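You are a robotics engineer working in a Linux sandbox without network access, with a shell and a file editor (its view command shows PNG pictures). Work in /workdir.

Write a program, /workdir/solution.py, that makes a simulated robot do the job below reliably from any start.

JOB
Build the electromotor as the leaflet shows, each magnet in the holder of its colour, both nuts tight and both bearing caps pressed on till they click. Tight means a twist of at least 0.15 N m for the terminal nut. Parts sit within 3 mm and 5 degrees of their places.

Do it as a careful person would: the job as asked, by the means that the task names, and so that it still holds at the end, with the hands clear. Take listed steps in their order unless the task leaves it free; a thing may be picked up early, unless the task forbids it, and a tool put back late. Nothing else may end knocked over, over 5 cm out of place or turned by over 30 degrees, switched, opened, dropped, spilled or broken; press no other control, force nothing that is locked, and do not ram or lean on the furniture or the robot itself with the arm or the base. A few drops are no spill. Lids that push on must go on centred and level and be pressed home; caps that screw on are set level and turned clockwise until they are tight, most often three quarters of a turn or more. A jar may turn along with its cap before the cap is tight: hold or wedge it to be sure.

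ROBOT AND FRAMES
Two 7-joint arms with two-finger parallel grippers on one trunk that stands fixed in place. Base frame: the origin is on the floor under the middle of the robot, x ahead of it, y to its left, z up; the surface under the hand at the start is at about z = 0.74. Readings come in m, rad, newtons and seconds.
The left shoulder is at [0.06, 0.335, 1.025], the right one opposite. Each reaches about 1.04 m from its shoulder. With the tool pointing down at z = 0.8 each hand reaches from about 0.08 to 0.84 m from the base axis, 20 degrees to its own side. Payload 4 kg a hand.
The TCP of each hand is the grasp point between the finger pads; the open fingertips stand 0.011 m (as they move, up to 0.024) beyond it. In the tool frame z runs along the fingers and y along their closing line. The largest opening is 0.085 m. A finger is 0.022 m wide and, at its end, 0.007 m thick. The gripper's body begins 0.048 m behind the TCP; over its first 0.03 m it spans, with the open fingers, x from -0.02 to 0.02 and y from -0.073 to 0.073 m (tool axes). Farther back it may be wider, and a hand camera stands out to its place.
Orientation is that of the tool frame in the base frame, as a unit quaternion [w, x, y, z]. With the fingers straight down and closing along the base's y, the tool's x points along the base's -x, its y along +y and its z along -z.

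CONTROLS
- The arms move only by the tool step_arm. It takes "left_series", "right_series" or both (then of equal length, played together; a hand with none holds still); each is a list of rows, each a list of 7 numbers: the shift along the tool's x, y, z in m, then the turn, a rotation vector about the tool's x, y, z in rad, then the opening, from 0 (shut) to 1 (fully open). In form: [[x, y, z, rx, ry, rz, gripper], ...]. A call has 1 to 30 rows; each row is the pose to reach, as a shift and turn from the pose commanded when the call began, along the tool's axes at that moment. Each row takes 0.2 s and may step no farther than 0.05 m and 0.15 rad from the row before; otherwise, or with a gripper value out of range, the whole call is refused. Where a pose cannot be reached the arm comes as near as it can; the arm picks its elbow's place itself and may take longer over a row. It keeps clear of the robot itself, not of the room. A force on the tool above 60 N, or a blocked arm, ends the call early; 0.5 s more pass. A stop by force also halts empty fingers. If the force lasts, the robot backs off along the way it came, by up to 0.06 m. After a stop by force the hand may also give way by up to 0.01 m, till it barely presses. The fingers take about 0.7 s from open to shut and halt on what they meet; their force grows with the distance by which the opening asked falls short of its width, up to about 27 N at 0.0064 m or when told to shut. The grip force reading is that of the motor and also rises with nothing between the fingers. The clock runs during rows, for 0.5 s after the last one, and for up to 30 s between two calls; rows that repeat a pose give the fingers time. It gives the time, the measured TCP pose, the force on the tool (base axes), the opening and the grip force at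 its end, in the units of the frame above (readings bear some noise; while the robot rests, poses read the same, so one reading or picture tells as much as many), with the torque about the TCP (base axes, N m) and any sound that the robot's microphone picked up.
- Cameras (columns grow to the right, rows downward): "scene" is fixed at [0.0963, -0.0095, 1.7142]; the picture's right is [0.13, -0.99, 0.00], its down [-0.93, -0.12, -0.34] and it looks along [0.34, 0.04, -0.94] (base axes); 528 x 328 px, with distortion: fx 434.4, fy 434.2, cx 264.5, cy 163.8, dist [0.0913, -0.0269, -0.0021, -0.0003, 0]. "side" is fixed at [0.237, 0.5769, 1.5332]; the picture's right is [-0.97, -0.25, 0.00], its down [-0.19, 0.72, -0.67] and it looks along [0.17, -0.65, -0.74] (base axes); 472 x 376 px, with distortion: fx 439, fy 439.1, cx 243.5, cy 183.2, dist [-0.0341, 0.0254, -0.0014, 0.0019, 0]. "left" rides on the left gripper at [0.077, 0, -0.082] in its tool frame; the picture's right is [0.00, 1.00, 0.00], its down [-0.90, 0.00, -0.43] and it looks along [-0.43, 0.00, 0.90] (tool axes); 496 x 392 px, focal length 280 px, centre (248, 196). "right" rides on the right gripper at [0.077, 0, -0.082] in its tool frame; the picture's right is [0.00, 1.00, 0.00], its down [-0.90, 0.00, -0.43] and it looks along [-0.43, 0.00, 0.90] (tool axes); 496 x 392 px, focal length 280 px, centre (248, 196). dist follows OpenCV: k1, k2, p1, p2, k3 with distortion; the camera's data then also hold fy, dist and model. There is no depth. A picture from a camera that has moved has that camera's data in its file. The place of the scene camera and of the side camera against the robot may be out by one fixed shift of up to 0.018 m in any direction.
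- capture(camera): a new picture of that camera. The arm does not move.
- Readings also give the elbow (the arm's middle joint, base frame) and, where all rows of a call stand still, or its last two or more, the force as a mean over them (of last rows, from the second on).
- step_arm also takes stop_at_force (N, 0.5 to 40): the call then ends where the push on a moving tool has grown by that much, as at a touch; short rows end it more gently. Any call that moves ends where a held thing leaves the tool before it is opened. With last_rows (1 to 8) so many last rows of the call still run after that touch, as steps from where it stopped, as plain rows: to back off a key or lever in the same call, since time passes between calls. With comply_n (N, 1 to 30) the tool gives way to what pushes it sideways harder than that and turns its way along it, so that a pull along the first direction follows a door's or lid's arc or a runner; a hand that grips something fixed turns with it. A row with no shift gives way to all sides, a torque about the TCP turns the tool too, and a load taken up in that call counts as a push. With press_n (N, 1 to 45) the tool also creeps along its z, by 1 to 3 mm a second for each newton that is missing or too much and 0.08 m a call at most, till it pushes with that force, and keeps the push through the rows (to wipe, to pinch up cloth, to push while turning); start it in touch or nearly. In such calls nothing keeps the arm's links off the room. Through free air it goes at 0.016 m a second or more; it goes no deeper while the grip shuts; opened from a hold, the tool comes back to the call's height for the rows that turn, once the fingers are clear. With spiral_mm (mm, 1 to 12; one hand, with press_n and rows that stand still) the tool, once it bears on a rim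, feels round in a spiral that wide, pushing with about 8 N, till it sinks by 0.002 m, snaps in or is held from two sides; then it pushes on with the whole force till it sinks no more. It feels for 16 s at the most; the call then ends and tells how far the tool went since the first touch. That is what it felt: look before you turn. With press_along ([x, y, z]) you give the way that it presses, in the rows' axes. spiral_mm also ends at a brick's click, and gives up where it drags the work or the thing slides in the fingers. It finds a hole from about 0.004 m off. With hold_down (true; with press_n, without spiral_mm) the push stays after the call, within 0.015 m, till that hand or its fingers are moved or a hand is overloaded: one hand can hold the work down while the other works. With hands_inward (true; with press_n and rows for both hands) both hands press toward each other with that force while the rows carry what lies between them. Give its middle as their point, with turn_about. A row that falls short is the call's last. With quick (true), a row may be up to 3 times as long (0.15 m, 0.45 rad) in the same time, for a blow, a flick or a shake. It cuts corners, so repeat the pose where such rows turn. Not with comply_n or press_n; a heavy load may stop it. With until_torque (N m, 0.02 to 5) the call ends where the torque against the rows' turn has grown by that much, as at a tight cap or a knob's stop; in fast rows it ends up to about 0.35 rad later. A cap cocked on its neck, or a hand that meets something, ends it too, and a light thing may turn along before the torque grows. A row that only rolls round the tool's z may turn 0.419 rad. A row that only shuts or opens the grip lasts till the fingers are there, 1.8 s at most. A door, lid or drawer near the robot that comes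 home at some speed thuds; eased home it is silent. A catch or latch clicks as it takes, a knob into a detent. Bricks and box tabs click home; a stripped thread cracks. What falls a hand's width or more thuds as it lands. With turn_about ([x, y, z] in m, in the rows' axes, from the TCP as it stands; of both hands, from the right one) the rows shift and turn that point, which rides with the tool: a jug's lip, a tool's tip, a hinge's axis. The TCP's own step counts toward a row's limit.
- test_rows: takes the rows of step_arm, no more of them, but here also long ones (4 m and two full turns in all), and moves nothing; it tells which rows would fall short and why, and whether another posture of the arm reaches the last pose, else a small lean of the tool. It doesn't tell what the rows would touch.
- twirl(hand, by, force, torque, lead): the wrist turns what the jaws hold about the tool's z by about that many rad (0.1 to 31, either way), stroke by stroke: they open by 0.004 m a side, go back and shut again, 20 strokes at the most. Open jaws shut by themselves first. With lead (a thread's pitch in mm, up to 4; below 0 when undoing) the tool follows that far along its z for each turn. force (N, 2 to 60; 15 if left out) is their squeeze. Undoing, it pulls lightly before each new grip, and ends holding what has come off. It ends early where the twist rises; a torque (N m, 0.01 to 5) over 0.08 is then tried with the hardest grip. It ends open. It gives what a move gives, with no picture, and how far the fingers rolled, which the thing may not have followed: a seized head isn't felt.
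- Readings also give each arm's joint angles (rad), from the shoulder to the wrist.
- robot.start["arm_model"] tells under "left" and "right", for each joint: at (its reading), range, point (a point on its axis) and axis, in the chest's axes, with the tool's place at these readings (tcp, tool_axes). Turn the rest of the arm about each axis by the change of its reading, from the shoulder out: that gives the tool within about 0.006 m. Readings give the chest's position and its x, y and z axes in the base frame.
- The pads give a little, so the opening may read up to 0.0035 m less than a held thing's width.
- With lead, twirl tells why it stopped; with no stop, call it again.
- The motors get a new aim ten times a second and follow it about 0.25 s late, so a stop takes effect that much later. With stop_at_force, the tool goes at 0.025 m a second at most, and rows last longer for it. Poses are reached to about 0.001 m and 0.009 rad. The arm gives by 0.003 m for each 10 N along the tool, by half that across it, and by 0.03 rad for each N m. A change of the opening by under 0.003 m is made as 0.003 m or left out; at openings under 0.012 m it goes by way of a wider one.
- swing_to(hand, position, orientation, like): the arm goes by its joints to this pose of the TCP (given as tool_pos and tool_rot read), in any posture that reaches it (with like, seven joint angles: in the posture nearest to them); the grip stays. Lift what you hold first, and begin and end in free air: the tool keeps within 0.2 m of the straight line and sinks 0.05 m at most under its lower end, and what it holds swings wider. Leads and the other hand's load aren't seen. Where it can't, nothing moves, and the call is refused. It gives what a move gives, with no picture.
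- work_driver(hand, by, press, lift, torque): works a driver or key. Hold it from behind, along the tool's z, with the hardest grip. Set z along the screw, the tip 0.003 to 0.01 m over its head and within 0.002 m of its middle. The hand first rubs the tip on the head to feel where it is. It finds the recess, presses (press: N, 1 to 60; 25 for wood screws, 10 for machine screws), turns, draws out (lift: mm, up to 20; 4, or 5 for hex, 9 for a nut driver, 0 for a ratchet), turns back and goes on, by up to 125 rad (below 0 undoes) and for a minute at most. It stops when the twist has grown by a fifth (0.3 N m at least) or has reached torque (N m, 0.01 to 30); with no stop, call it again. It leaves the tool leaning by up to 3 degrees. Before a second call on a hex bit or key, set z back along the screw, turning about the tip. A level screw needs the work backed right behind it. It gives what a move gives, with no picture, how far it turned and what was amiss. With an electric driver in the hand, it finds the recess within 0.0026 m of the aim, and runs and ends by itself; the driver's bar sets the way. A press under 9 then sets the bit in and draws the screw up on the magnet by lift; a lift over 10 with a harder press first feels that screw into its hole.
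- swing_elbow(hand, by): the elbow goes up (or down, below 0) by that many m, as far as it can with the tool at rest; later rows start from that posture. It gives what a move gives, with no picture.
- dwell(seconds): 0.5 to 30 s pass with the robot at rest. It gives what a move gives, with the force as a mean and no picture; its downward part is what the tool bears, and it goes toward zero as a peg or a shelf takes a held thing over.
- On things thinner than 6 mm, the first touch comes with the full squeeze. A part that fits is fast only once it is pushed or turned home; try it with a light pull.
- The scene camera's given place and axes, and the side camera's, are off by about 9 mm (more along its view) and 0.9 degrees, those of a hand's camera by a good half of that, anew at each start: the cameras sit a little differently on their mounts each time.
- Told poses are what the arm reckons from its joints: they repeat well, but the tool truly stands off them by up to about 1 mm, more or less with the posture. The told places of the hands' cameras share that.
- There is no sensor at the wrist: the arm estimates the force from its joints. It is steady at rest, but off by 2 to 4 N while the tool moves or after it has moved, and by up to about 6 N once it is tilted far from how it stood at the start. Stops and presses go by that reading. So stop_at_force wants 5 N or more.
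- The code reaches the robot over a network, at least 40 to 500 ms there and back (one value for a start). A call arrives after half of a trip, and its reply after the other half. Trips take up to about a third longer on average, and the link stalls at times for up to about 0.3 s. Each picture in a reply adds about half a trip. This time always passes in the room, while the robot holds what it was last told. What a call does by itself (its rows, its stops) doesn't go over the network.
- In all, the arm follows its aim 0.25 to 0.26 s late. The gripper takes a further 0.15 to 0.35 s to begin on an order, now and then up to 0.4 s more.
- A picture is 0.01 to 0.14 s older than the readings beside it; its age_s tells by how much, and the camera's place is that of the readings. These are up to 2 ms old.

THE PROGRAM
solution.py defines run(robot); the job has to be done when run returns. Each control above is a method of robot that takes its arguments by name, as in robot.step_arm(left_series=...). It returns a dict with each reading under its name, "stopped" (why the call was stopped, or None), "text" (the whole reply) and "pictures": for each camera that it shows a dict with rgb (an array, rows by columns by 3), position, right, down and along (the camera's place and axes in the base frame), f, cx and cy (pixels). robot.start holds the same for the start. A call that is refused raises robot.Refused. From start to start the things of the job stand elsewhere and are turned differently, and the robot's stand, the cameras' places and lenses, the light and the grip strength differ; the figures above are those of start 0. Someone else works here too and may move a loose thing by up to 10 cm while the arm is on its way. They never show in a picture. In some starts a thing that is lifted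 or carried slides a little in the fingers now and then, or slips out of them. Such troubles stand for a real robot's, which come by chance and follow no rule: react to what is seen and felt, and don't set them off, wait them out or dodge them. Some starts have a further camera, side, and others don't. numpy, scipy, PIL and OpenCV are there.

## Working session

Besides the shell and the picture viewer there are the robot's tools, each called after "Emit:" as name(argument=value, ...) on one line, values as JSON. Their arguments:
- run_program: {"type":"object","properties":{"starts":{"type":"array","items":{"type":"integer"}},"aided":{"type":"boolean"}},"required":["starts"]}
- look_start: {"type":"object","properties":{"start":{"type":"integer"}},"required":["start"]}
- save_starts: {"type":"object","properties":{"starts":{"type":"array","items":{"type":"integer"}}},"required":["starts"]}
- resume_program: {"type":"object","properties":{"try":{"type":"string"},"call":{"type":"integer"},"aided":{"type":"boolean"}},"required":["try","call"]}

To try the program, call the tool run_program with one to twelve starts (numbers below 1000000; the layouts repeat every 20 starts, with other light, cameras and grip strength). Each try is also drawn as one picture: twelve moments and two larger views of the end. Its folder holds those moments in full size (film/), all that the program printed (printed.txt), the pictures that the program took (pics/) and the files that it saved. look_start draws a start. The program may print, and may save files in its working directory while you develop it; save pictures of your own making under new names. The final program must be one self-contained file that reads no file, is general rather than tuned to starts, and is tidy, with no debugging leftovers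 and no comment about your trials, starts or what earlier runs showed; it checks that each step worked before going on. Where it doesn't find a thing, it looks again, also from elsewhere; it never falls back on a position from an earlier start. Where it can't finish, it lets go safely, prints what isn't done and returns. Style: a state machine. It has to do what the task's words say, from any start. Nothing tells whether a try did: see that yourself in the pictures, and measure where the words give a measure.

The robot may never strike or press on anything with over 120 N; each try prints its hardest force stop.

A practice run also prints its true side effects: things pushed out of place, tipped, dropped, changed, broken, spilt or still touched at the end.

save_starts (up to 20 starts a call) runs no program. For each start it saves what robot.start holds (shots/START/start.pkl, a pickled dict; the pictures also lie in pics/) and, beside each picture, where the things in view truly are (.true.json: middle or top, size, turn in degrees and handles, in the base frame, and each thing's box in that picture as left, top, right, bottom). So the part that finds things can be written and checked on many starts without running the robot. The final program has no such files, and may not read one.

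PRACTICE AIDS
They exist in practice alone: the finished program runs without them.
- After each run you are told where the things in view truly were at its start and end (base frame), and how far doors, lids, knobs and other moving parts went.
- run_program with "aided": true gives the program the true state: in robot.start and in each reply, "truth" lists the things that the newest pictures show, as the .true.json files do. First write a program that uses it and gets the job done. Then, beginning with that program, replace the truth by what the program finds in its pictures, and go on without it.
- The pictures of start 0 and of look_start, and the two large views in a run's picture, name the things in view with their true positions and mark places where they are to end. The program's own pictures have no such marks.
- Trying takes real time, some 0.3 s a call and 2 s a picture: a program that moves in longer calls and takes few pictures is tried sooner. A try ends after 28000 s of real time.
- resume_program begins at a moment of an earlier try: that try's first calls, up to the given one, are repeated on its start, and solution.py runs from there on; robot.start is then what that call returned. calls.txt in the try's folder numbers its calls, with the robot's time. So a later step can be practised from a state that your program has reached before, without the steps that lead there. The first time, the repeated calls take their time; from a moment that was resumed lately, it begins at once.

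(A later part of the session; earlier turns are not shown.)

```bash
cd /workdir && cat p4_see.py p4_turn.py
```

```text
# ---------------------------------------------------------------- finding things

BOARD_GREEN = np.array([92.0, 150.0, 82.0])


@functools.lru_cache(maxsize=4)
def tints_of(picture):
    """Masks of the picture's colours, balanced on the green of the board."""
    r, g, b = np.moveaxis(picture.smooth + 8, 2, 0)
    board = picture.smooth[(g > 1.2 * r) & (g > 1.2 * b)]
    gains = BOARD_GREEN / np.median(board, 0) if len(board) > 2000 else 1.0
    r, g, b = np.moveaxis(picture.smooth * gains + 8, 2, 0)
    u, v = np.log(r / g), np.log(g / b)
    tints = {"green": (v - u > 0.52) & (u < -0.17) & (v > 0.15) & (v < 0.85) & (g > 45),
             "blue": (u + v < -0.25) & (v < 0.05),
             "red": (u > 0.48) & (v < 0.5 * u)}
    rest = ~(tints["green"] | tints["blue"] | tints["red"])
    tints["gold"] = rest & (v > 0.42) & (u + v > 0.5)
    tints["black"] = rest & ~tints["gold"] & (np.where(u + v < 0.25, 135, 75) > g)
    tints["white"] = rest & (u + v < 0.22) & (g > 95)
    tints["wood"] = rest & ~(tints["gold"] | tints["black"] | tints["white"])
    tints["woodlike"] = rest & (u + v > 0.25) & (u + v < 1.15) & (r > 50)
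    tints["dark"] = rest & (g < 75)
    tints["copper"] = rest & (u > 0.62)
    tints["ivory"] = tints["white"] & (u + v + g / 1000 > 0.21)
    return tints


def grown(mask, pixels=1):
    return cv2.dilate(mask.astype(np.uint8), np.ones((2 * pixels + 1,) * 2, np.uint8)) > 0


def tinted(picture, shape):
    """Mask of a shape's colours, with their blurred rim."""
    tints = tints_of(picture)
    return grown(np.any([tints[tint] for tint in shape.tints], 0)) & ~tints["green"]


def traces(picture, shape, base, known):
    """Masks of what has a shape's colours and is none of the known things, and of where it might hide.

    Of the armature's many colours, only red and copper tell it from the base and the table. A post
    is a little warmer and brighter than the iron yoke.
    """
    known, tints = [*known, *((fitting, base) for fitting in FITTINGS)], tints_of(picture)

    def like(*names):
        alike = [thing for thing in known if thing[0].tints & set(names)]
        return grown(silhouette(picture, [*alike, *picture.fingers]), 2)

    plate, plate_face, board_face = (silhouette(picture, [(flat, base)]) for flat in (PLATE, PLATE_FACE, BOARD_FACE))
    wooden, covered = grown(plate | ~board_face, 2), silhouette(picture, known)
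    shady = grown(plate & ~plate_face | ~board_face, 3) | grown(covered, 8) & ~wooden
    coloured = tinted(picture, shape)
    core = np.any([tints[tint] for tint in shape.tints], 0) & ~(wooden & tints["woodlike"] | shady & tints["dark"])
    sure = grown(core & (wooden | ~grown(covered, 2))) & coloured & ~like(*shape.tints)
    if shape is ARMATURE.shape:
        sure = sure & ~wooden | tints["red"] & ~like("red") | tints["copper"] & ~like("gold")
    if shape is POST.shape:
        sure |= grown(~grown(~tints["ivory"])) & like("iron") & ~like("ivory")
    return sure, ~sure & (coloured | covered | silhouette(picture, picture.fingers))


def blobs(mask, least=25):
    """The connected patches of a mask with their holes filled, each as an array of pixels."""
    mask = cv2.morphologyEx(mask.astype(np.uint8), cv2.MORPH_CLOSE, np.ones((3, 3), np.uint8))
    count, labels, stats, _ = cv2.connectedComponentsWithStats(mask)
    return [np.argwhere(binary_fill_holes(labels[y:y + h, x:x + w] == k))[:, ::-1] + (x, y)
            for k, (x, y, w, h, area) in enumerate(stats) if k and area >= least]


def mask_of(picture, pixels):
    mask = np.zeros(picture.size[::-1], bool)
    mask[pixels[:, 1], pixels[:, 0]] = True
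    return mask


def on_level(picture, pixels, z):
    """Where the rays through these pixels meet the height z."""
    flat = (np.asarray(pixels) - picture.centre) / picture.f
    rays = np.concatenate([flat, np.ones_like(flat[..., :1])], -1) @ picture.camera[:3, :3].T
    return picture.camera[:3, 3] + rays * (z - picture.camera[2, 3]) / np.minimum(rays[..., 2:], -1e-3)


def silhouette(picture, things, corner=(0, 0), size=None):
    """Mask of where shapes at their places show, in the whole picture or in a window of it."""
    mask = np.zeros((picture.size if size is None else size)[::-1], np.uint8)
    for shape, place in things:
        seen = inv(picture.camera) @ place
        for corners in shape.corners:
            points = carry(seen, corners)
            if points[:, 2].max() > 0.01:
                pixels = np.clip(picture.project(points) - corner, -2000, 2000)
                cv2.fillConvexPoly(mask, cv2.convexHull(np.rint(16 * pixels).astype(np.int32)), 1, shift=4)
    return mask > 0


def sight_of(picture, shape, place, others=()):
    """Arguments of a Sight for a shape at a place in the base frame."""
    back = inv(picture.camera)
    return picture, shape, back @ place, [(s, back @ T) for s, T in [*picture.fingers, *others]]


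def refine(pictures, shape, place, spread, others=(), reaches=(4, 3, 2, 1.5), slide=0, axes=None):
    """A shape's place fitted to pictures, and the share of its edges that they confirm.

    `spread` is how far the place may be off: x, y, z in mm, then three turns in degrees. They
    count from the shape's middle, along the axes of the pose `axes` (of the base frame if None).
    """
    pivot = np.eye(4) if axes is None else axes.copy()
    pivot[:3, 3] = carry(place, shape.middle)
    rest = inv(pivot) @ place

    def scene(v):
        return [sight_of(picture, shape, pivot @ pose(*v) @ rest, others) for picture in pictures]

    v = fit(scene, np.multiply(spread, [MM] * 3 + [DEG] * 3), reaches, slide)
    sights = [Sight(*term) for term in scene(v)]
    return pivot @ pose(*v) @ rest, np.average([s.support() for s in sights], weights=[len(s.points) + 1 for s in sights])


class Imprint:
    """The edges that a picture shows on a held part, pinned onto its shape so that they can be found again."""

    def __init__(self, picture, shape, place, others):
        slopes = picture.slopes()
        slopes = np.take_along_axis(slopes, np.linalg.norm(slopes, axis=3).argmax(2)[..., None, None], 2)[:, :, 0]
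        ridges = cv2.Canny(*np.moveaxis(10 * slopes, 2, 0).astype(np.int16), 45, 60, L2gradient=True)
        rows, columns = np.nonzero((ridges > 0) & grown(silhouette(picture, [(shape, place)])))
        normals = slopes[rows, columns] / np.linalg.norm(slopes[rows, columns], axis=1, keepdims=True)
        pixels = np.c_[columns, rows].astype(float)
        pixels += normals * picture.edges_near(pixels, normals, 1)[0][:, None]
        camera = inv(place) @ picture.camera
        eye, far = camera[:3, 3], carry(camera, np.c_[(pixels - picture.centre) / picture.f, np.ones(len(pixels))])
        reach = shape.meets(eye, far, 0)
        reach = np.where(reach < 1, reach, shape.meets(eye, far, 0.6 * MM))
        points, keep = eye + reach[:, None] * (far - eye), reach < 1
        for other, other_place in others:
            between = inv(other_place) @ place
            keep &= ~other.hides(carry(between, eye), carry(between, points), 1.5 * MM)
        self.points, self.middle = points[keep], shape.middle
        self.tangents = np.c_[-normals[:, 1], normals[:, 0], np.zeros(len(normals))][keep] @ camera[:3, :3].T
        self.heading = np.rint(np.arctan2(normals[keep, 1], normals[keep, 0]) / math.pi * 8).astype(int) % 8

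    def outline(self, eye):
        return np.arange(len(self.points))

    def find(self, picture, held, others):
        """The part's pose in the hand's frame, and its support; it may have slid and swung between the pads."""
        angles = np.arange(8) * math.pi / 8
        across = np.linalg.norm(picture.slopes() @ np.array([np.cos(angles), np.sin(angles)]), axis=2)
        worth = np.sqrt(np.minimum(across, 20))
        few = slice(None, None, len(self.points) // 250 + 1)
        sight = inv(picture.camera) @ picture.hand
        pivot = pose(*carry(held, self.middle))
        shifts = np.array([(a + b, 0, a - b) for a in np.arange(-14, 14.1, 0.25) for b in np.arange(-9, 9.1, 1.5)]) * MM
        guesses = []
        for swing in np.arange(-30, 31, 2) * DEG:
            swung = pivot @ pose(ry=swing) @ inv(pivot) @ held
            pixels = picture.project(carry(sight, carry(swung, self.points[few]) + shifts[:, None]))
            columns, rows = np.moveaxis(np.clip(np.rint(pixels), 0, picture.size - 1).astype(int), 2, 0)
            scores = worth[rows, columns, self.heading[few]].mean(1)
            guesses.append((scores.max(), pose(*shifts[scores.argmax()]) @ swung))
        guesses = [held] + [guess for _, guess in sorted(guesses, key=lambda guess: -guess[0])[:3]]
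        fits = [refine([picture], self, picture.hand @ guess, (3, 0.5, 3, 1, 3, 1), others, (2, 1.5, 1.5), axes=picture.hand)
                for guess in guesses]
        place, support = max(fits, key=lambda found: found[1] + 0.03 * (found is fits[0]))
        return inv(picture.hand) @ place, support


def find_base(picture, board_z):
    """The motor base, known by its red and blue holders; None if it doesn't show."""
    rim = board_z + 38 * MM
    tints = tints_of(picture)
    reds, blues = ([on_level(picture, blob.mean(0), rim) for blob in blobs(tints[colour])]
                   for colour in ("red", "blue"))
    best, best_support = None, 0.5
    for red in reds:
        for blue in blues:
            across = blue - red
            if abs(np.linalg.norm(across) / MM - 2 * HOLDER_X) > 14:
                continue
            for turn in (0, -8, 8):
                guess = pose(*(red + blue) / 2, rz=math.atan2(across[1], across[0]) + turn * DEG)
                guess = guess @ at(0, -HOLDER_Y, -38)
                guess, _ = refine([picture], BASE, guess, (10, 10, 10, 0, 0, 5), reaches=(8, 6, 4), slide=10)
                place, support = refine([picture], BASE, guess, (5, 5, 5, 0, 0, 3))
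                if support > best_support:
                    best, best_support = place, support
    return best


def over_plate(base, point):
    return (abs(carry(inv(base), point)[:2] / MM) < np.divide(PLATE_SIZE, 2)).all()


def floor_under(base, point):
    """The height of the plate, the board or the table, whichever lies under a point."""
    x, y, _ = carry(inv(base), point) / MM
    over_board = abs(x - BOARD_MIDDLE[0]) < BOARD_SIZE[0] / 2 and abs(y - BOARD_MIDDLE[1]) < BOARD_SIZE[1] / 2
    level = PLATE_TOP if over_plate(base, point) else 0 if over_board else -BOARD_THICKNESS
    return carry(base, np.array([x, y, level]) * MM)[2]


class Part:
    """A part as it was seen; `score` tells how well the pictures bear it out, from 0 to 1."""

    def __init__(self, kind, place, score):
        self.kind, self.place, self.score = kind, place, score
        self.middle = carry(place, kind.shape.middle)
        self.upright = tilt_of(place) < 6 * DEG
        self.solid = kind.shape, place

    def overlaps(self, other):
        return apart(self.middle, other.middle) < 10 or clearance(*self.solid, [other.solid]) < -3


def without_doubles(parts):
    """Of parts that take up the same room, only the one that explains most stays."""
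    kept = []
    for part in sorted(parts, key=lambda part: -part.score * part.kind.shape.radius):
        if not any(part.overlaps(other) for other in kept):
            kept.append(part)
    return kept


def colouring(picture, shape, place):
    """The share of a shape's patch in a picture that has its colours."""
    area = silhouette(picture, [(shape, place)]) & ~silhouette(picture, picture.fingers)
    return np.count_nonzero(tinted(picture, shape) & area) / (np.count_nonzero(area) + 1)


def match_blob(picture, blob, kind, floor, others):
    """The part of a kind, lying at the height `floor`, that best explains a blob; or None."""
    shape, centre = kind.shape, blob.mean(0)
    corner = blob.min(0) - 12
    size = blob.max(0) + 12 - corner
    target = np.zeros(size[::-1], bool)
    target[tuple((blob - corner).T[::-1])] = True
    reach = picture.f * shape.radius / np.linalg.norm(on_level(picture, centre, floor) - picture.camera[:3, 3])
    if not 0.5 < np.linalg.norm(blob - centre, axis=1).max() / reach < 2.2:
        return None

    def overlap(place):
        mask = silhouette(picture, [(shape, place)], corner, size)
        return (mask & target).sum() / (mask | target).sum(), mask

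    guesses = []
    for rest, lying in enumerate(kind.rests):
        height = floor + carry(lying, shape.middle)[2]
        spot = on_level(picture, centre, height)
        for yaw in range(0, 360 if rest else kind.twin, 15):
            place = pose(*spot[:2], floor, rz=yaw * DEG) @ lying
            mask = overlap(place)[1]
            if mask.any():
                place = pose(*spot - on_level(picture, np.argwhere(mask).mean(0)[::-1] + corner, height)) @ place
                guesses.append((overlap(place)[0], rest, place))
    guesses.sort(key=lambda guess: -guess[0])
    upright = [guess for guess in guesses[4:] if guess[1] == 0][:2]
    best = None
    for share, rest, place in guesses[:4] + upright:
        if share > 0.4:
            place, support = refine([picture], shape, place, (3, 3, 0, 0, 0, 8), others, (3, 2, 1.5), int(reach / 8))
            score = support * overlap(place)[0] * min(colouring(picture, shape, place) / 0.8, 1) * (0.85 if rest else 1)
            if score > (best.score if best else 0.3):
                best = Part(kind, place, score)
    return best


def patches(picture, kind, base, known):
    """Blobs in a kind's colours on or beside the board, each with the point on the floor behind it."""
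    tints = tints_of(picture)
    ground = tints["green"] | tints["woodlike"] & ~tints["dark"] | silhouette(picture, [(BOARD, base)])
    for blob in blobs(traces(picture, kind.shape, base, known)[0], 60):
        spot = on_level(picture, blob.mean(0), base[2, 3] + 10 * MM)
        x, y, _ = carry(inv(base), spot) / MM
        area = mask_of(picture, blob)
        around = grown(area, 5) & ~grown(area, 2)
        if picture.inside(blob, 1).all() and abs(x) < LEAFLET_X + 30 and abs(y) < 450 and ground[around].mean() > 0.5:
            yield blob, np.r_[spot[:2], floor_under(base, spot)]


def find_parts(picture, kinds, base, known):
    """The parts that show whole and lie on the level, apart from the known things."""
    found = []
    for kind in kinds:
        others = [thing for thing in known if thing[0] is not kind.stand]
        for blob, spot in patches(picture, kind, base, others):
            part = match_blob(picture, blob, kind, spot[2], [(BASE, base), *others])
            if part:
                found.append((part.score * len(blob), part, blob))
    parts = []
    for _, part, blob in sorted(found, key=first, reverse=True):
        if silhouette(picture, [other.solid for other in parts])[blob[:, 1], blob[:, 0]].mean() < 0.3:
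            parts.append(part)
    return parts


def find_clues(picture, kind, base, known):
    """Spots that may belong to a part of this kind however it lies, each with a weight of up to 1."""
    tints = tints_of(picture)
    telling = tints["red"] | tints["copper"] if kind is ARMATURE else tinted(picture, kind.shape)
    for blob, spot in patches(picture, kind, base, known):
        scale = np.linalg.norm(spot - picture.camera[:3, 3]) / picture.f
        area = telling[mask_of(picture, blob)].sum() * (scale / MM) ** 2
        if area > 30 and scale * np.linalg.norm(blob - blob.mean(0), axis=1).max() < 1.6 * kind.shape.radius:
            on_board = spot[2] > base[2, 3] - 10 * MM
            yield min(area / 300, 1) * (1 if on_board else 0.5), on_level(picture, blob.mean(0), spot[2] + 12 * MM)


def likeliest(clues, radius):
    """The weight and the middle of the weightiest group of clues."""
    groups = [[clue for clue in clues if np.linalg.norm(clue[1] - spot) < radius] for _, spot in clues]
    weights, spots = zip(*max(groups, key=lambda group: sum(map(first, group))))
    return sum(weights), np.average(spots, 0, weights)


def follow(picture, part, known):
    """A part fitted anew where it was last seen; None if it is no longer there."""
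    place, support = refine([picture], *part.solid, (3, 3, 0, 0, 0, 6), known, slide=4)
    if support > 0.45 and support + colouring(picture, part.kind.shape, place) > 1.25:
        return Part(part.kind, place, 0.9 * support * (1 if part.upright else 0.85))
    return None


class Outline:
    """The patch that a part makes in a picture, near a spot; places of the part can be rated by it."""

    def __init__(self, picture, shape, spot, base, known):
        seen = carry(inv(picture.camera), spot)
        centre, reach = picture.project(seen), picture.f * (shape.radius + 4 * MM) / np.linalg.norm(seen)
        sure, maybe = traces(picture, shape, base, known)
        pieces, patch = blobs(sure), np.zeros_like(sure)
        if pieces:
            centre = max(pieces, key=lambda blob: np.exp(-((blob - centre) ** 2).sum(1) / reach ** 2).sum()).mean(0)
        for blob in pieces:
            if np.median(np.linalg.norm(blob - centre, axis=1)) < 1.2 * reach:
                patch[blob[:, 1], blob[:, 0]] = True
        self.centre = np.argwhere(patch).mean(0)[::-1] if patch.any() else centre
        self.picture, self.shape, self.size = picture, shape, np.full(2, int(3.4 * reach))
        self.corner = np.rint(self.centre - self.size / 2)
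        self.patch, self.clear = (
            cv2.warpAffine(mask.astype(np.uint8), np.c_[np.eye(2), -self.corner], self.size.tolist()) > 0
            for mask in (patch & ~grown(~(patch | maybe)), ~(patch | sure | maybe)))

    def overlap(self, place):
        mask = silhouette(self.picture, [(self.shape, place)], self.corner, self.size)
        hit, spilt, whole = (np.count_nonzero(m) for m in (mask & self.patch, mask & self.clear, mask))
        return hit / (np.count_nonzero(self.patch) + spilt + 0.1 * (whole - hit - spilt) + 1)


def solve(pictures, kind, spot, base, known, hints):
    """A part that lies near a spot in any way at all, or as hinted, from pictures taken from several sides."""
    shape, chance = kind.shape, np.random.default_rng(0)
    outlines = [Outline(picture, shape, spot, base, known) for picture in pictures]
    eyes = [picture.camera[:3, 3] for picture in pictures]
    rays = [on_level(outline.picture, outline.centre, spot[2]) - eye for outline, eye in zip(outlines, eyes)]
    across = [np.eye(3) - np.outer(ray, ray) / (ray @ ray) for ray in rays]
    middle = np.linalg.solve(sum(across), sum(matrix @ eye for matrix, eye in zip(across, eyes)))
    pivot = pose(*shape.cloud.mean(0))

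    def rated(place):
        return np.mean([outline.overlap(place) for outline in outlines]), place

    def climbed(best, step, tries):
        for _ in range(tries):
            nudge = chance.normal(0, step, 6) * chance.integers(0, 2, 6) * ([MM] * 3 + [3 * DEG] * 3)
            best = max(best, rated(best[1] @ pivot @ pose(*nudge) @ inv(pivot)), key=first)
        return best

    crowd = [rated(pose(*chance.normal(middle, shape.radius / 8), *turn) @ inv(pivot))
             for turn in Rotation.random(1200, chance).as_rotvec()]
    for keep, step, tries in (50, 5, 30), (16, 3, 50), (3, 1.5, 60):
        crowd = [climbed(best, step, tries) for best in sorted(crowd, key=first, reverse=True)[:keep]]
    flips = [pivot @ pose(0, 0, 0, *turn) @ inv(pivot) for turn in math.pi * np.eye(4, 3)]
    guesses = [climbed(rated(place @ flip), 1.5, 40)[1] for _, place in crowd for flip in flips]
    solids, fits = [(BASE, base), *known], []
    for guess in [*hints, *guesses, *(levelled(guess, shape) for guess in guesses)]:
        place, support = refine(pictures, shape, guess, (3, 3, 3, 8, 8, 8), solids, (5, 4, 3, 2, 1.5))
        shown = sum(len(Sight(*sight_of(picture, shape, place, solids)).points) for picture in pictures)
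        sunk = -clearance(shape, place, [(BOARD, base), (PLATE, base)], -1.5) - 1.5
        score = support * math.sqrt(rated(place)[0]) * (sunk < 3)
        fits.append((score * math.sqrt(support * shown) / (1 + sunk / 4), score, place))
    _, score, place = max(fits, key=first)
    return Part(kind, settled(pictures, kind, place), score)


def levelled(place, shape):
    """A shape's place, turned about its middle till its steepest axis stands upright."""
    steepest = max([*place[:3, :3].T, *-place[:3, :3].T], key=lambda axis: axis[2])
    return righting(steepest, carry(place, shape.middle)) @ place


def settled(pictures, kind, place):
    """Of the poses that give a part the same outline, the one to work with."""
    if kind in (NUT, ARMATURE):
        axis = np.array([0, kind is ARMATURE, kind is NUT])
        spun = [place @ pose(0, 0, 0, *axis * angle * DEG) for angle in range(360)]
        place = max(spun, key=lambda T: T[2, 2] - abs(T[2, 0]))
    if kind in (RED_MAGNET, BLUE_MAGNET):
        def paleness(picture, T):
            seen = inv(picture.camera) @ T
            letter = LETTER * [np.sign(inv(seen)[0, 3]), 1, 1]
            return picture.colours(picture.project(carry(seen, letter)))[:, 1].mean()

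        place = max(place, place @ at(z=40) @ pose(rx=math.pi), key=lambda T: sum(paleness(p, T) for p in pictures))
    level = levelled(place, kind.shape)
    return level if np.linalg.norm(unpack(inv(level) @ place)[3:]) < (2 if kind is ARMATURE else 5) * DEG else place


def mount_from_base(pictures, base):
    """The camera's pose on the hand and the base's place, from views of the base from several sides."""
    first = pictures[0]
    mount = inv(first.hand) @ first.camera
    base = refine(pictures[1:2], BASE, base, (5, 5, 5, 0, 0, 3), reaches=(8, 6, 4, 3, 2), slide=10)[0]

    def scene(v):
        for picture in pictures:
            picture.camera = picture.hand @ mount @ pose(*v[:6])
        fingers = inv(mount @ pose(*v[:6])) @ pose(0, 0, 0, *v[12:])
        return [*(sight_of(picture, BASE, base @ pose(*v[6:12])) for picture in pictures),
                *((first, finger, fingers) for finger, _ in first.fingers)]

    v = fit(scene, [0.003] * 3 + [0.01] * 3 + [0.003] * 5 + [0.02] + [0.003] * 3, (6, 5, 4, 3, 2, 1.5))
    return mount @ pose(*v[:6]), base @ pose(*v[6:12])


# ---------------------------------------------------------------- grips for parts that have fallen over
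# A leaning hand takes the part and puts it down leaning the other way: that turns it by a quarter.

MOST_LEAN = 56 * DEG
SLACK = 9.0
# In mm: how much wider than the part the fingers open, how far they must overlap it, and their shifts along it.
ROOMY, TIGHT = (SLACK, 5, (-10, 0, 10)), (4, 2.8, range(-15, 16, 3))


def ways_down(kind, hold, width):
    """How a part can be put down from a hold, each way with its merit; upright and low are best."""
    ways = []
    for side in kind.sides:
        T = side @ hold
        if tilt_of(T) < MOST_LEAN and abs(T[2, 1]) < 0.2 and heights(hand_at(T, width)).min() > 0.8 * MM:
            height = carry(side, kind.shape.middle)[2] / MM
            ways.append((12 * side[2, 2] - 2 * (tilt_of(T) / MOST_LEAN) ** 4 - height / 10, side))
    return sorted(ways, key=first, reverse=True)


def pinches(part, least_bite, asides):
    """Grips on a part's main body from all sides: their merit, the hand's pose on the part, and the width."""
    kind, body = part.kind, part.kind.shape.corners[0]
    middle = (body.min(0) + body.max(0)) / 2
    frames = [*(at(yaw=yaw) for yaw in range(0, 360, min(kind.twin, 90))), pose(rx=math.pi / 2), pose(rx=-math.pi / 2)]
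    for frame, lean, aside in itertools.product(frames, range(0, 360, 10), asides):
        turned = pose(*middle) @ frame @ pose(ry=lean * DEG) @ at(aside)
        tilt = tilt_of(part.place @ turned)
        if tilt > MOST_LEAN:
            continue
        half = carry(inv(turned), body)[:, 1].max() / MM
        x, y, z = carry(inv(turned), kind.shape.cloud).T / MM
        top = min(z[(abs(x) < 9) & (abs(y - face) < 1.2)].max(initial=-99) for face in (half, -half))
        for bite in np.arange(least_bite, min(top + 9, 30), 3):
            span = y[(abs(x) < 11) & (z > top - bite) & (z < top - bite + 38)]
            if np.ptp(span) < 2 * half + 5:
                width = round(np.ptp(span), 1)
                hold = turned @ at(0, (span.max() + span.min()) / 2, top - bite + tip_depth(width))
                for merit, _ in ways_down(kind, hold, width)[:1]:
                    yield merit + min(bite, 14) / 3 - 2 * (tilt / MOST_LEAN) ** 4 - abs(aside) / 10, hold, width


def backed_off(T, distance):
    """A pose of the hand, drawn back by so many mm as steeply as the part between its pads allows."""
    way = np.array([0, 0, 1]) - T[2, 1] * T[:3, 1]
    return pose(*way / np.linalg.norm(way) * distance * MM) @ T
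```

```bash
cd /workdir && sed -n 1,300p p5_job.py
```

```text
# ---------------------------------------------------------------- the job

TABLE_Z = 0.74
HOVER, HEADROOM = 88.0, 12.0
LOOKOUTS = (25, 270, 220, 180), (10, 60, 190, 180), (70, 110, 270, 180), (-20, 130, 200, 90), (-60, 250, 260, 230)
PITCH, NUT_RISE, STROKE = 0.8, 5.6, 200.0
MOST_TRIES, MOST_SEARCHES, MOST_TWISTS, MOST_STATES = 12, 6, 6, 400


class Job:
    """The state machine: each state is a method that returns the next one."""

    def __init__(self, robot):
        self.robot, self.sounds, self.chance = robot, [], np.random.default_rng(0)
        self.hands = Hand(robot, "left", self.sounds), Hand(robot, "right", self.sounds)
        self.hand = self.hands[0]
        self.base = None
        self.todo, self.done = list(STEPS), []
        self.loose, self.layout, self.stands, self.blanks, self.blocked = [], [], [], [], []
        self.part = self.hold = self.width = self.seat = self.held = self.imprint = None
        self.pictures = []
        self.tries = self.searches = self.twists = self.turns = self.mishaps = 0

    def run(self):
        state = self.locate
        for _ in range(MOST_STATES):
            try:
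                state = state()
            except (Trouble, self.robot.Refused) as trouble:
                print("trouble:", trouble)
                self.tries += 1
                state = self.recover
            if state is None or self.tries > MOST_TRIES:
                break
        self.finish()

    # ------------------------------------------------------------ what is known

    @property
    def kind(self):
        return self.todo[0][0]

    def fitted(self):
        return [(kind.shape, self.base @ seat) for kind, seat in self.done]

    def others(self):
        """The stands, and all parts but the one that is being fetched."""
        return [*self.fitted(), *self.stands, *(part.solid for part in self.loose if part is not self.part)]

    def obstacles(self):
        return [(BASE, self.base), (PLATE, self.base), (LEAFLET, self.base), *self.others()]

    def note_parts(self, picture):
        """Brings the list of loose parts up to date with a picture; returns those that it shows."""
        kinds = [kind for kind in KINDS if any(kind is step[0] for step in self.todo)]
        seen = find_parts(picture, kinds, self.base, [*self.fitted(), *self.stands])
        hidden, unseen = silhouette(picture, picture.fingers), []
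        for old in self.loose:
            rivals = [new for new in seen if apart(old.middle, new.middle) < 15]
            pixels = picture.project(carry(inv(picture.camera) @ old.place, old.kind.shape.cloud))
            if picture.inside(pixels).all() and hidden[tuple(pixels.astype(int).T[::-1])].mean() < 0.1:
                again = follow(picture, old, [(BASE, self.base), *self.fitted()])
                if again and all(again.score > rival.score for rival in rivals):
                    seen = [new for new in seen if new not in rivals] + [again]
            elif not any(rival.kind is old.kind for rival in rivals):
                unseen.append(old)
        self.loose = without_doubles(seen + unseen)
        return [part for part in seen if part in self.loose]

    def looked_in_vain(self, point):
        return any(apart(point, blank) < 20 for blank in self.blanks)

    def on_offer(self):
        """The loose parts of the kind that the step needs."""
        return [part for part in self.loose if part.kind is self.kind and not self.looked_in_vain(part.middle)]

    def one_is_missing(self):
        return len(self.on_offer()) < sum(kind is self.kind for kind, _ in self.todo)

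    def as_laid_out(self, part):
        return not self.tries and part.upright and any(apart(part.middle, middle) < 8 for middle in self.layout)

    def off_seat(self, place):
        return self.kind.off(self.base @ self.todo[0][1], place)

    def sits(self, kind, seat, pictures, spread):
        """Whether pictures show a part in its seat."""
        others = [(other.shape, self.base @ place) for other, place in self.done if place is not seat]
        place, support = refine(pictures, kind.shape, self.base @ seat, spread, [(BASE, self.base), *others])
        sideways, height, turn = kind.off(self.base @ seat, place)
        return support > 0.45 and math.hypot(sideways, height) < 2.8 and turn < 4.5

    def height(self):
        """How far the held part stands above its seat, in mm."""
        return self.off_seat(self.hand.pose @ self.held)[1]

    def clicked(self):
        return any("snap" in sound or "click" in sound for sound in self.sounds)

    def is_fast(self):
        """Whether the held part is already joined to the motor, so that it must not be lifted."""
        sideways, height, _ = self.off_seat(self.hand.pose @ self.held)
        return sideways < 4 and height < NUT_RISE + 2 and (self.kind is NUT or self.kind is CAP and self.clicked())

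    # ------------------------------------------------------------ moving about

    def lookout(self, hand, x, y, z, yaw):
        return self.base @ at(x, hand.sign * y, z, hand.sign * yaw)

    def raised(self, T):
        """A pose of the hand, lifted till it and its load clear everything, leaning or upright."""
        things = [*hand_at(T, self.hand.opening), *hand_at(straight(T), self.hand.opening)]
        if self.held is not None:
            things += [(self.kind.shape, U @ self.held) for U in (T, straight(T))]
        standing = [(BRUSH.shape, self.base), *self.fitted(), *(part.solid for part in self.loose)]
        top = heights(standing).max() + HEADROOM * (1 + math.sin(tilt_of(T))) * MM
        return pose(z=max(0, top - heights(things).min())) @ T

    def pass_through(self, *stages):
        for stage in stages:
            if not self.hand.near(stage, 3, 1.5):
                self.hand.travel(stage)

    def rise(self):
        """Straight up to where nothing is in the way, and then upright."""
        over = self.raised(self.hand.pose)
        self.pass_through(over, straight(over) if tilt_of(over) > 10 * DEG else over)

    def fly(self, *goals):
        """Up, across, and gently down through the goals."""
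        self.rise()
        over = self.raised(goals[0])
        self.pass_through(straight(over) if tilt_of(over) > 10 * DEG else over, over)
        if not self.hand.near(goals[-1], 4, 2):
            self.hand.feel_to(*goals)

    def view(self, goal):
        """A picture from this pose, with the fingers out of the way."""
        self.rise()
        self.hand.asked = FULL_OPENING
        self.fly(goal)
        return self.hand.look()

    def look_round(self, spot, radius, turned=0):
        """Pictures of a spot from three sides, with the wrist near mid range at the last."""
        x, y, z = carry(inv(self.base), spot) / MM
        over = self.base @ at(min(x, LEAFLET_X - 50), y, z + 80 + 0.7 * radius / MM)
        middle = (self.hand.bearing(over) - yaw_of(over)) / DEG + 180 + turned
        side = 1 if self.hand.turn_to(over @ at(yaw=middle)) < 0 else -1
        return [self.view(self.raised(over @ at(yaw=middle + turn))) for turn in (115 * side, -115 * side, 0)]

    def park(self):
        self.rise()
        self.hand.asked = FULL_OPENING
        self.fly(self.lookout(self.hand, *LOOKOUTS[0]))

    def use(self, hand):
        """Works on with this hand; the other one waits at its first lookout."""
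        if hand is not self.hand:
            self.park()
            self.hand = hand

    def let_go(self):
        hand = self.hand
        if hand.holds_something():
            hand.grip(min(hand.opening + 8, FULL_OPENING))
        self.held = None

    # ------------------------------------------------------------ states: getting ready

    def locate(self):
        """Finds the base in the first pictures, or from other places over the table."""
        for spot in [None, *itertools.product((450, 330), (130, 330))]:
            for hand in self.hands:
                if spot:
                    hand.travel(at(spot[0], hand.sign * spot[1], 1080, 90 * hand.sign))
                picture = hand.look()
                if not spot:
                    hand.mount = mount_from_fingers(picture)
                    picture.camera = picture.hand @ hand.mount
                if self.base is None:
                    self.base = find_base(picture, TABLE_Z + BOARD_THICKNESS * MM)
            if self.base is not None:
                return self.calibrate
        print("the motor base is nowhere to be seen")
        return None

    def calibrate(self):
        """Learns how each camera sits on its hand, and looks over both halves of the board."""
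        for hand in self.hands:
            goal = self.lookout(hand, *LOOKOUTS[0])
            hand.travel(pose(z=max(0, hand.pose[2, 3] - goal[2, 3])) @ goal)
        for hand in self.hands[::-1]:
            self.hand = hand
            pictures = [self.view(self.lookout(hand, 0, 0, height, yaw) @ at(77 - 0.36 * (height + 57)))
                        for yaw, height in ((180, 190), (180, 105), (90, 105), (90, 190))]
            hand.mount, self.base = mount_from_base(pictures, self.base)
            self.note_parts(self.view(self.lookout(hand, *LOOKOUTS[0])))
        upright = [part for part in self.loose if part.upright]
        self.layout = [part.middle for part in upright]
        self.stands = [(part.kind.stand, part.place) for part in upright if part.kind.stand]
        return self.choose

    # ------------------------------------------------------------ states: fetching a part

    def choose(self):
        """Picks a part for the next step, first of all one that has fallen on the base, and a hand for it."""
        if not self.todo:
            return self.inspect
        self.part, self.pictures = None, []
        if self.one_is_missing() and self.searches < MOST_SEARCHES:
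            return self.search
        if not self.on_offer():
            print("no " + self.kind.name + " is to be found")
            return None
        self.part = min(self.on_offer(), key=lambda part: (not over_plate(self.base, part.middle), part.score < 0.5,
                                                           apart(part.middle, self.base[:3, 3])))
        across = carry(inv(self.base), self.part.middle)[1] / MM
        if abs(across) > 40:
            self.use(self.hands[0 if across > 0 else 1])
        return self.approach if self.as_laid_out(self.part) else self.examine

    def search(self):
        """Looks over the board from one place after another, till the missing part or a trace of it shows."""
        self.searches += 1
        x, y, _ = carry(inv(self.base), self.hand.pose[:3, 3]) / MM
        views = [(self.hand, np.clip(x, -20, 25), self.hand.sign * y, 200, 180)]
        views += [(hand, *view) for hand in sorted(self.hands, key=lambda h: h is not self.hand) for view in LOOKOUTS]
        clues, radius = [], self.kind.shape.radius + 8 * MM
        for hand, *view in views:
            self.use(hand)
            picture = self.view(self.lookout(hand, *view) @ at(yaw=20 * (self.searches % 3 - 1)))
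            self.note_parts(picture)
            if not self.one_is_missing():
                return self.choose
            clues += [clue for clue in find_clues(picture, self.kind, self.base, self.others())
                      if not self.looked_in_vain(clue[1])]
            if clues and likeliest(clues, radius)[0] > 1.5:
                break
        if clues:
            self.loose.append(Part(self.kind, pose(*likeliest(clues, radius)[1] - self.kind.shape.middle), 0))
        return self.choose

    def whim(self):
        """A random merit that grows with the failed tries, so that the same plan isn't made over and over."""
        return self.chance.uniform(0, max(self.tries - 3, 0))

    def plan_hold(self):
        """Chooses the hold from above and the way round that leave most room, here and at the seat."""
        hand, kind, obstacles = self.hand, self.kind, self.obstacles()

        def room(T, opening):
            return room_for(T, opening, obstacles, 5) - hand.strain(T) ** 2 - 20 * (hand.strain(T) > 0.94)

        options = []
        for rank, (tips, width) in enumerate(kind.holds):
            for turn in range(0, 360, min(kind.twin, 180)):
                hold = tips @ at(0, 0, tip_depth(width), turn)
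                seats = [self.todo[0][1] @ at(yaw=yaw) for yaw in range(0, 360, kind.twin)]
                there, seat = max(((room(self.base @ seat @ hold, width + 7), seat) for seat in seats), key=first)
                for slack in 16, 8:
                    here = room(self.part.place @ hold, width + slack)
                    if min(here, there) > -0.5:
                        options.append((here + there + slack / 8 - rank / 2 + self.whim(), hold, width, seat, width + slack))
        if options:
            _, self.hold, self.width, self.seat, hand.asked = max(options, key=first)
        return bool(options)

    def plan_pinch(self, slack, least_bite, asides):
        """Chooses the grip that has room, is in reach, and lets the part be put down nearest to upright."""
        hand, obstacles = self.hand, self.obstacles()
        ground = [(BOARD, self.base), (TABLE, self.base), (PLATE, self.base)]

        def in_sight(T):
            eye, middle = (T @ hand.mount)[:3, 3], self.part.middle[None]
            return not any(shape.hides(carry(inv(U), eye), carry(inv(U), middle), 0) for shape, U in self.others())

        options = []
        for merit, hold, width in pinches(self.part, least_bite, asides):
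            T = self.part.place @ hold
            if hand.strain(T) < 0.92 and room_for(T, width, ground, 1) > 0.8 and in_sight(T):
                room = 3.0
                for distance in 0, 8, 18, 32:
                    if room > -1:
                        room = room_for(backed_off(T, distance), width + slack, [self.part.solid, *obstacles], room)
                if room > -1:
                    options.append((merit + room - 15 * (room < 0.5) - hand.strain(T) ** 2 + self.whim(), hold, width))
        out_of_reach = []
        for _, hold, width in sorted(options, key=first, reverse=True):
            if len(out_of_reach) < 30 and not any(np.allclose(hold[:3, :3], turn) for turn in out_of_reach):
                if hand.reaches(self.part.place @ hold):
                    self.hold, self.width, self.seat, hand.asked = hold, width, None, width + slack
                    return True
                out_of_reach.append(hold[:3, :3])
        return False

    def approach(self):
        """Hovers over a part that stood as it was laid out, and sees that it still does."""
```

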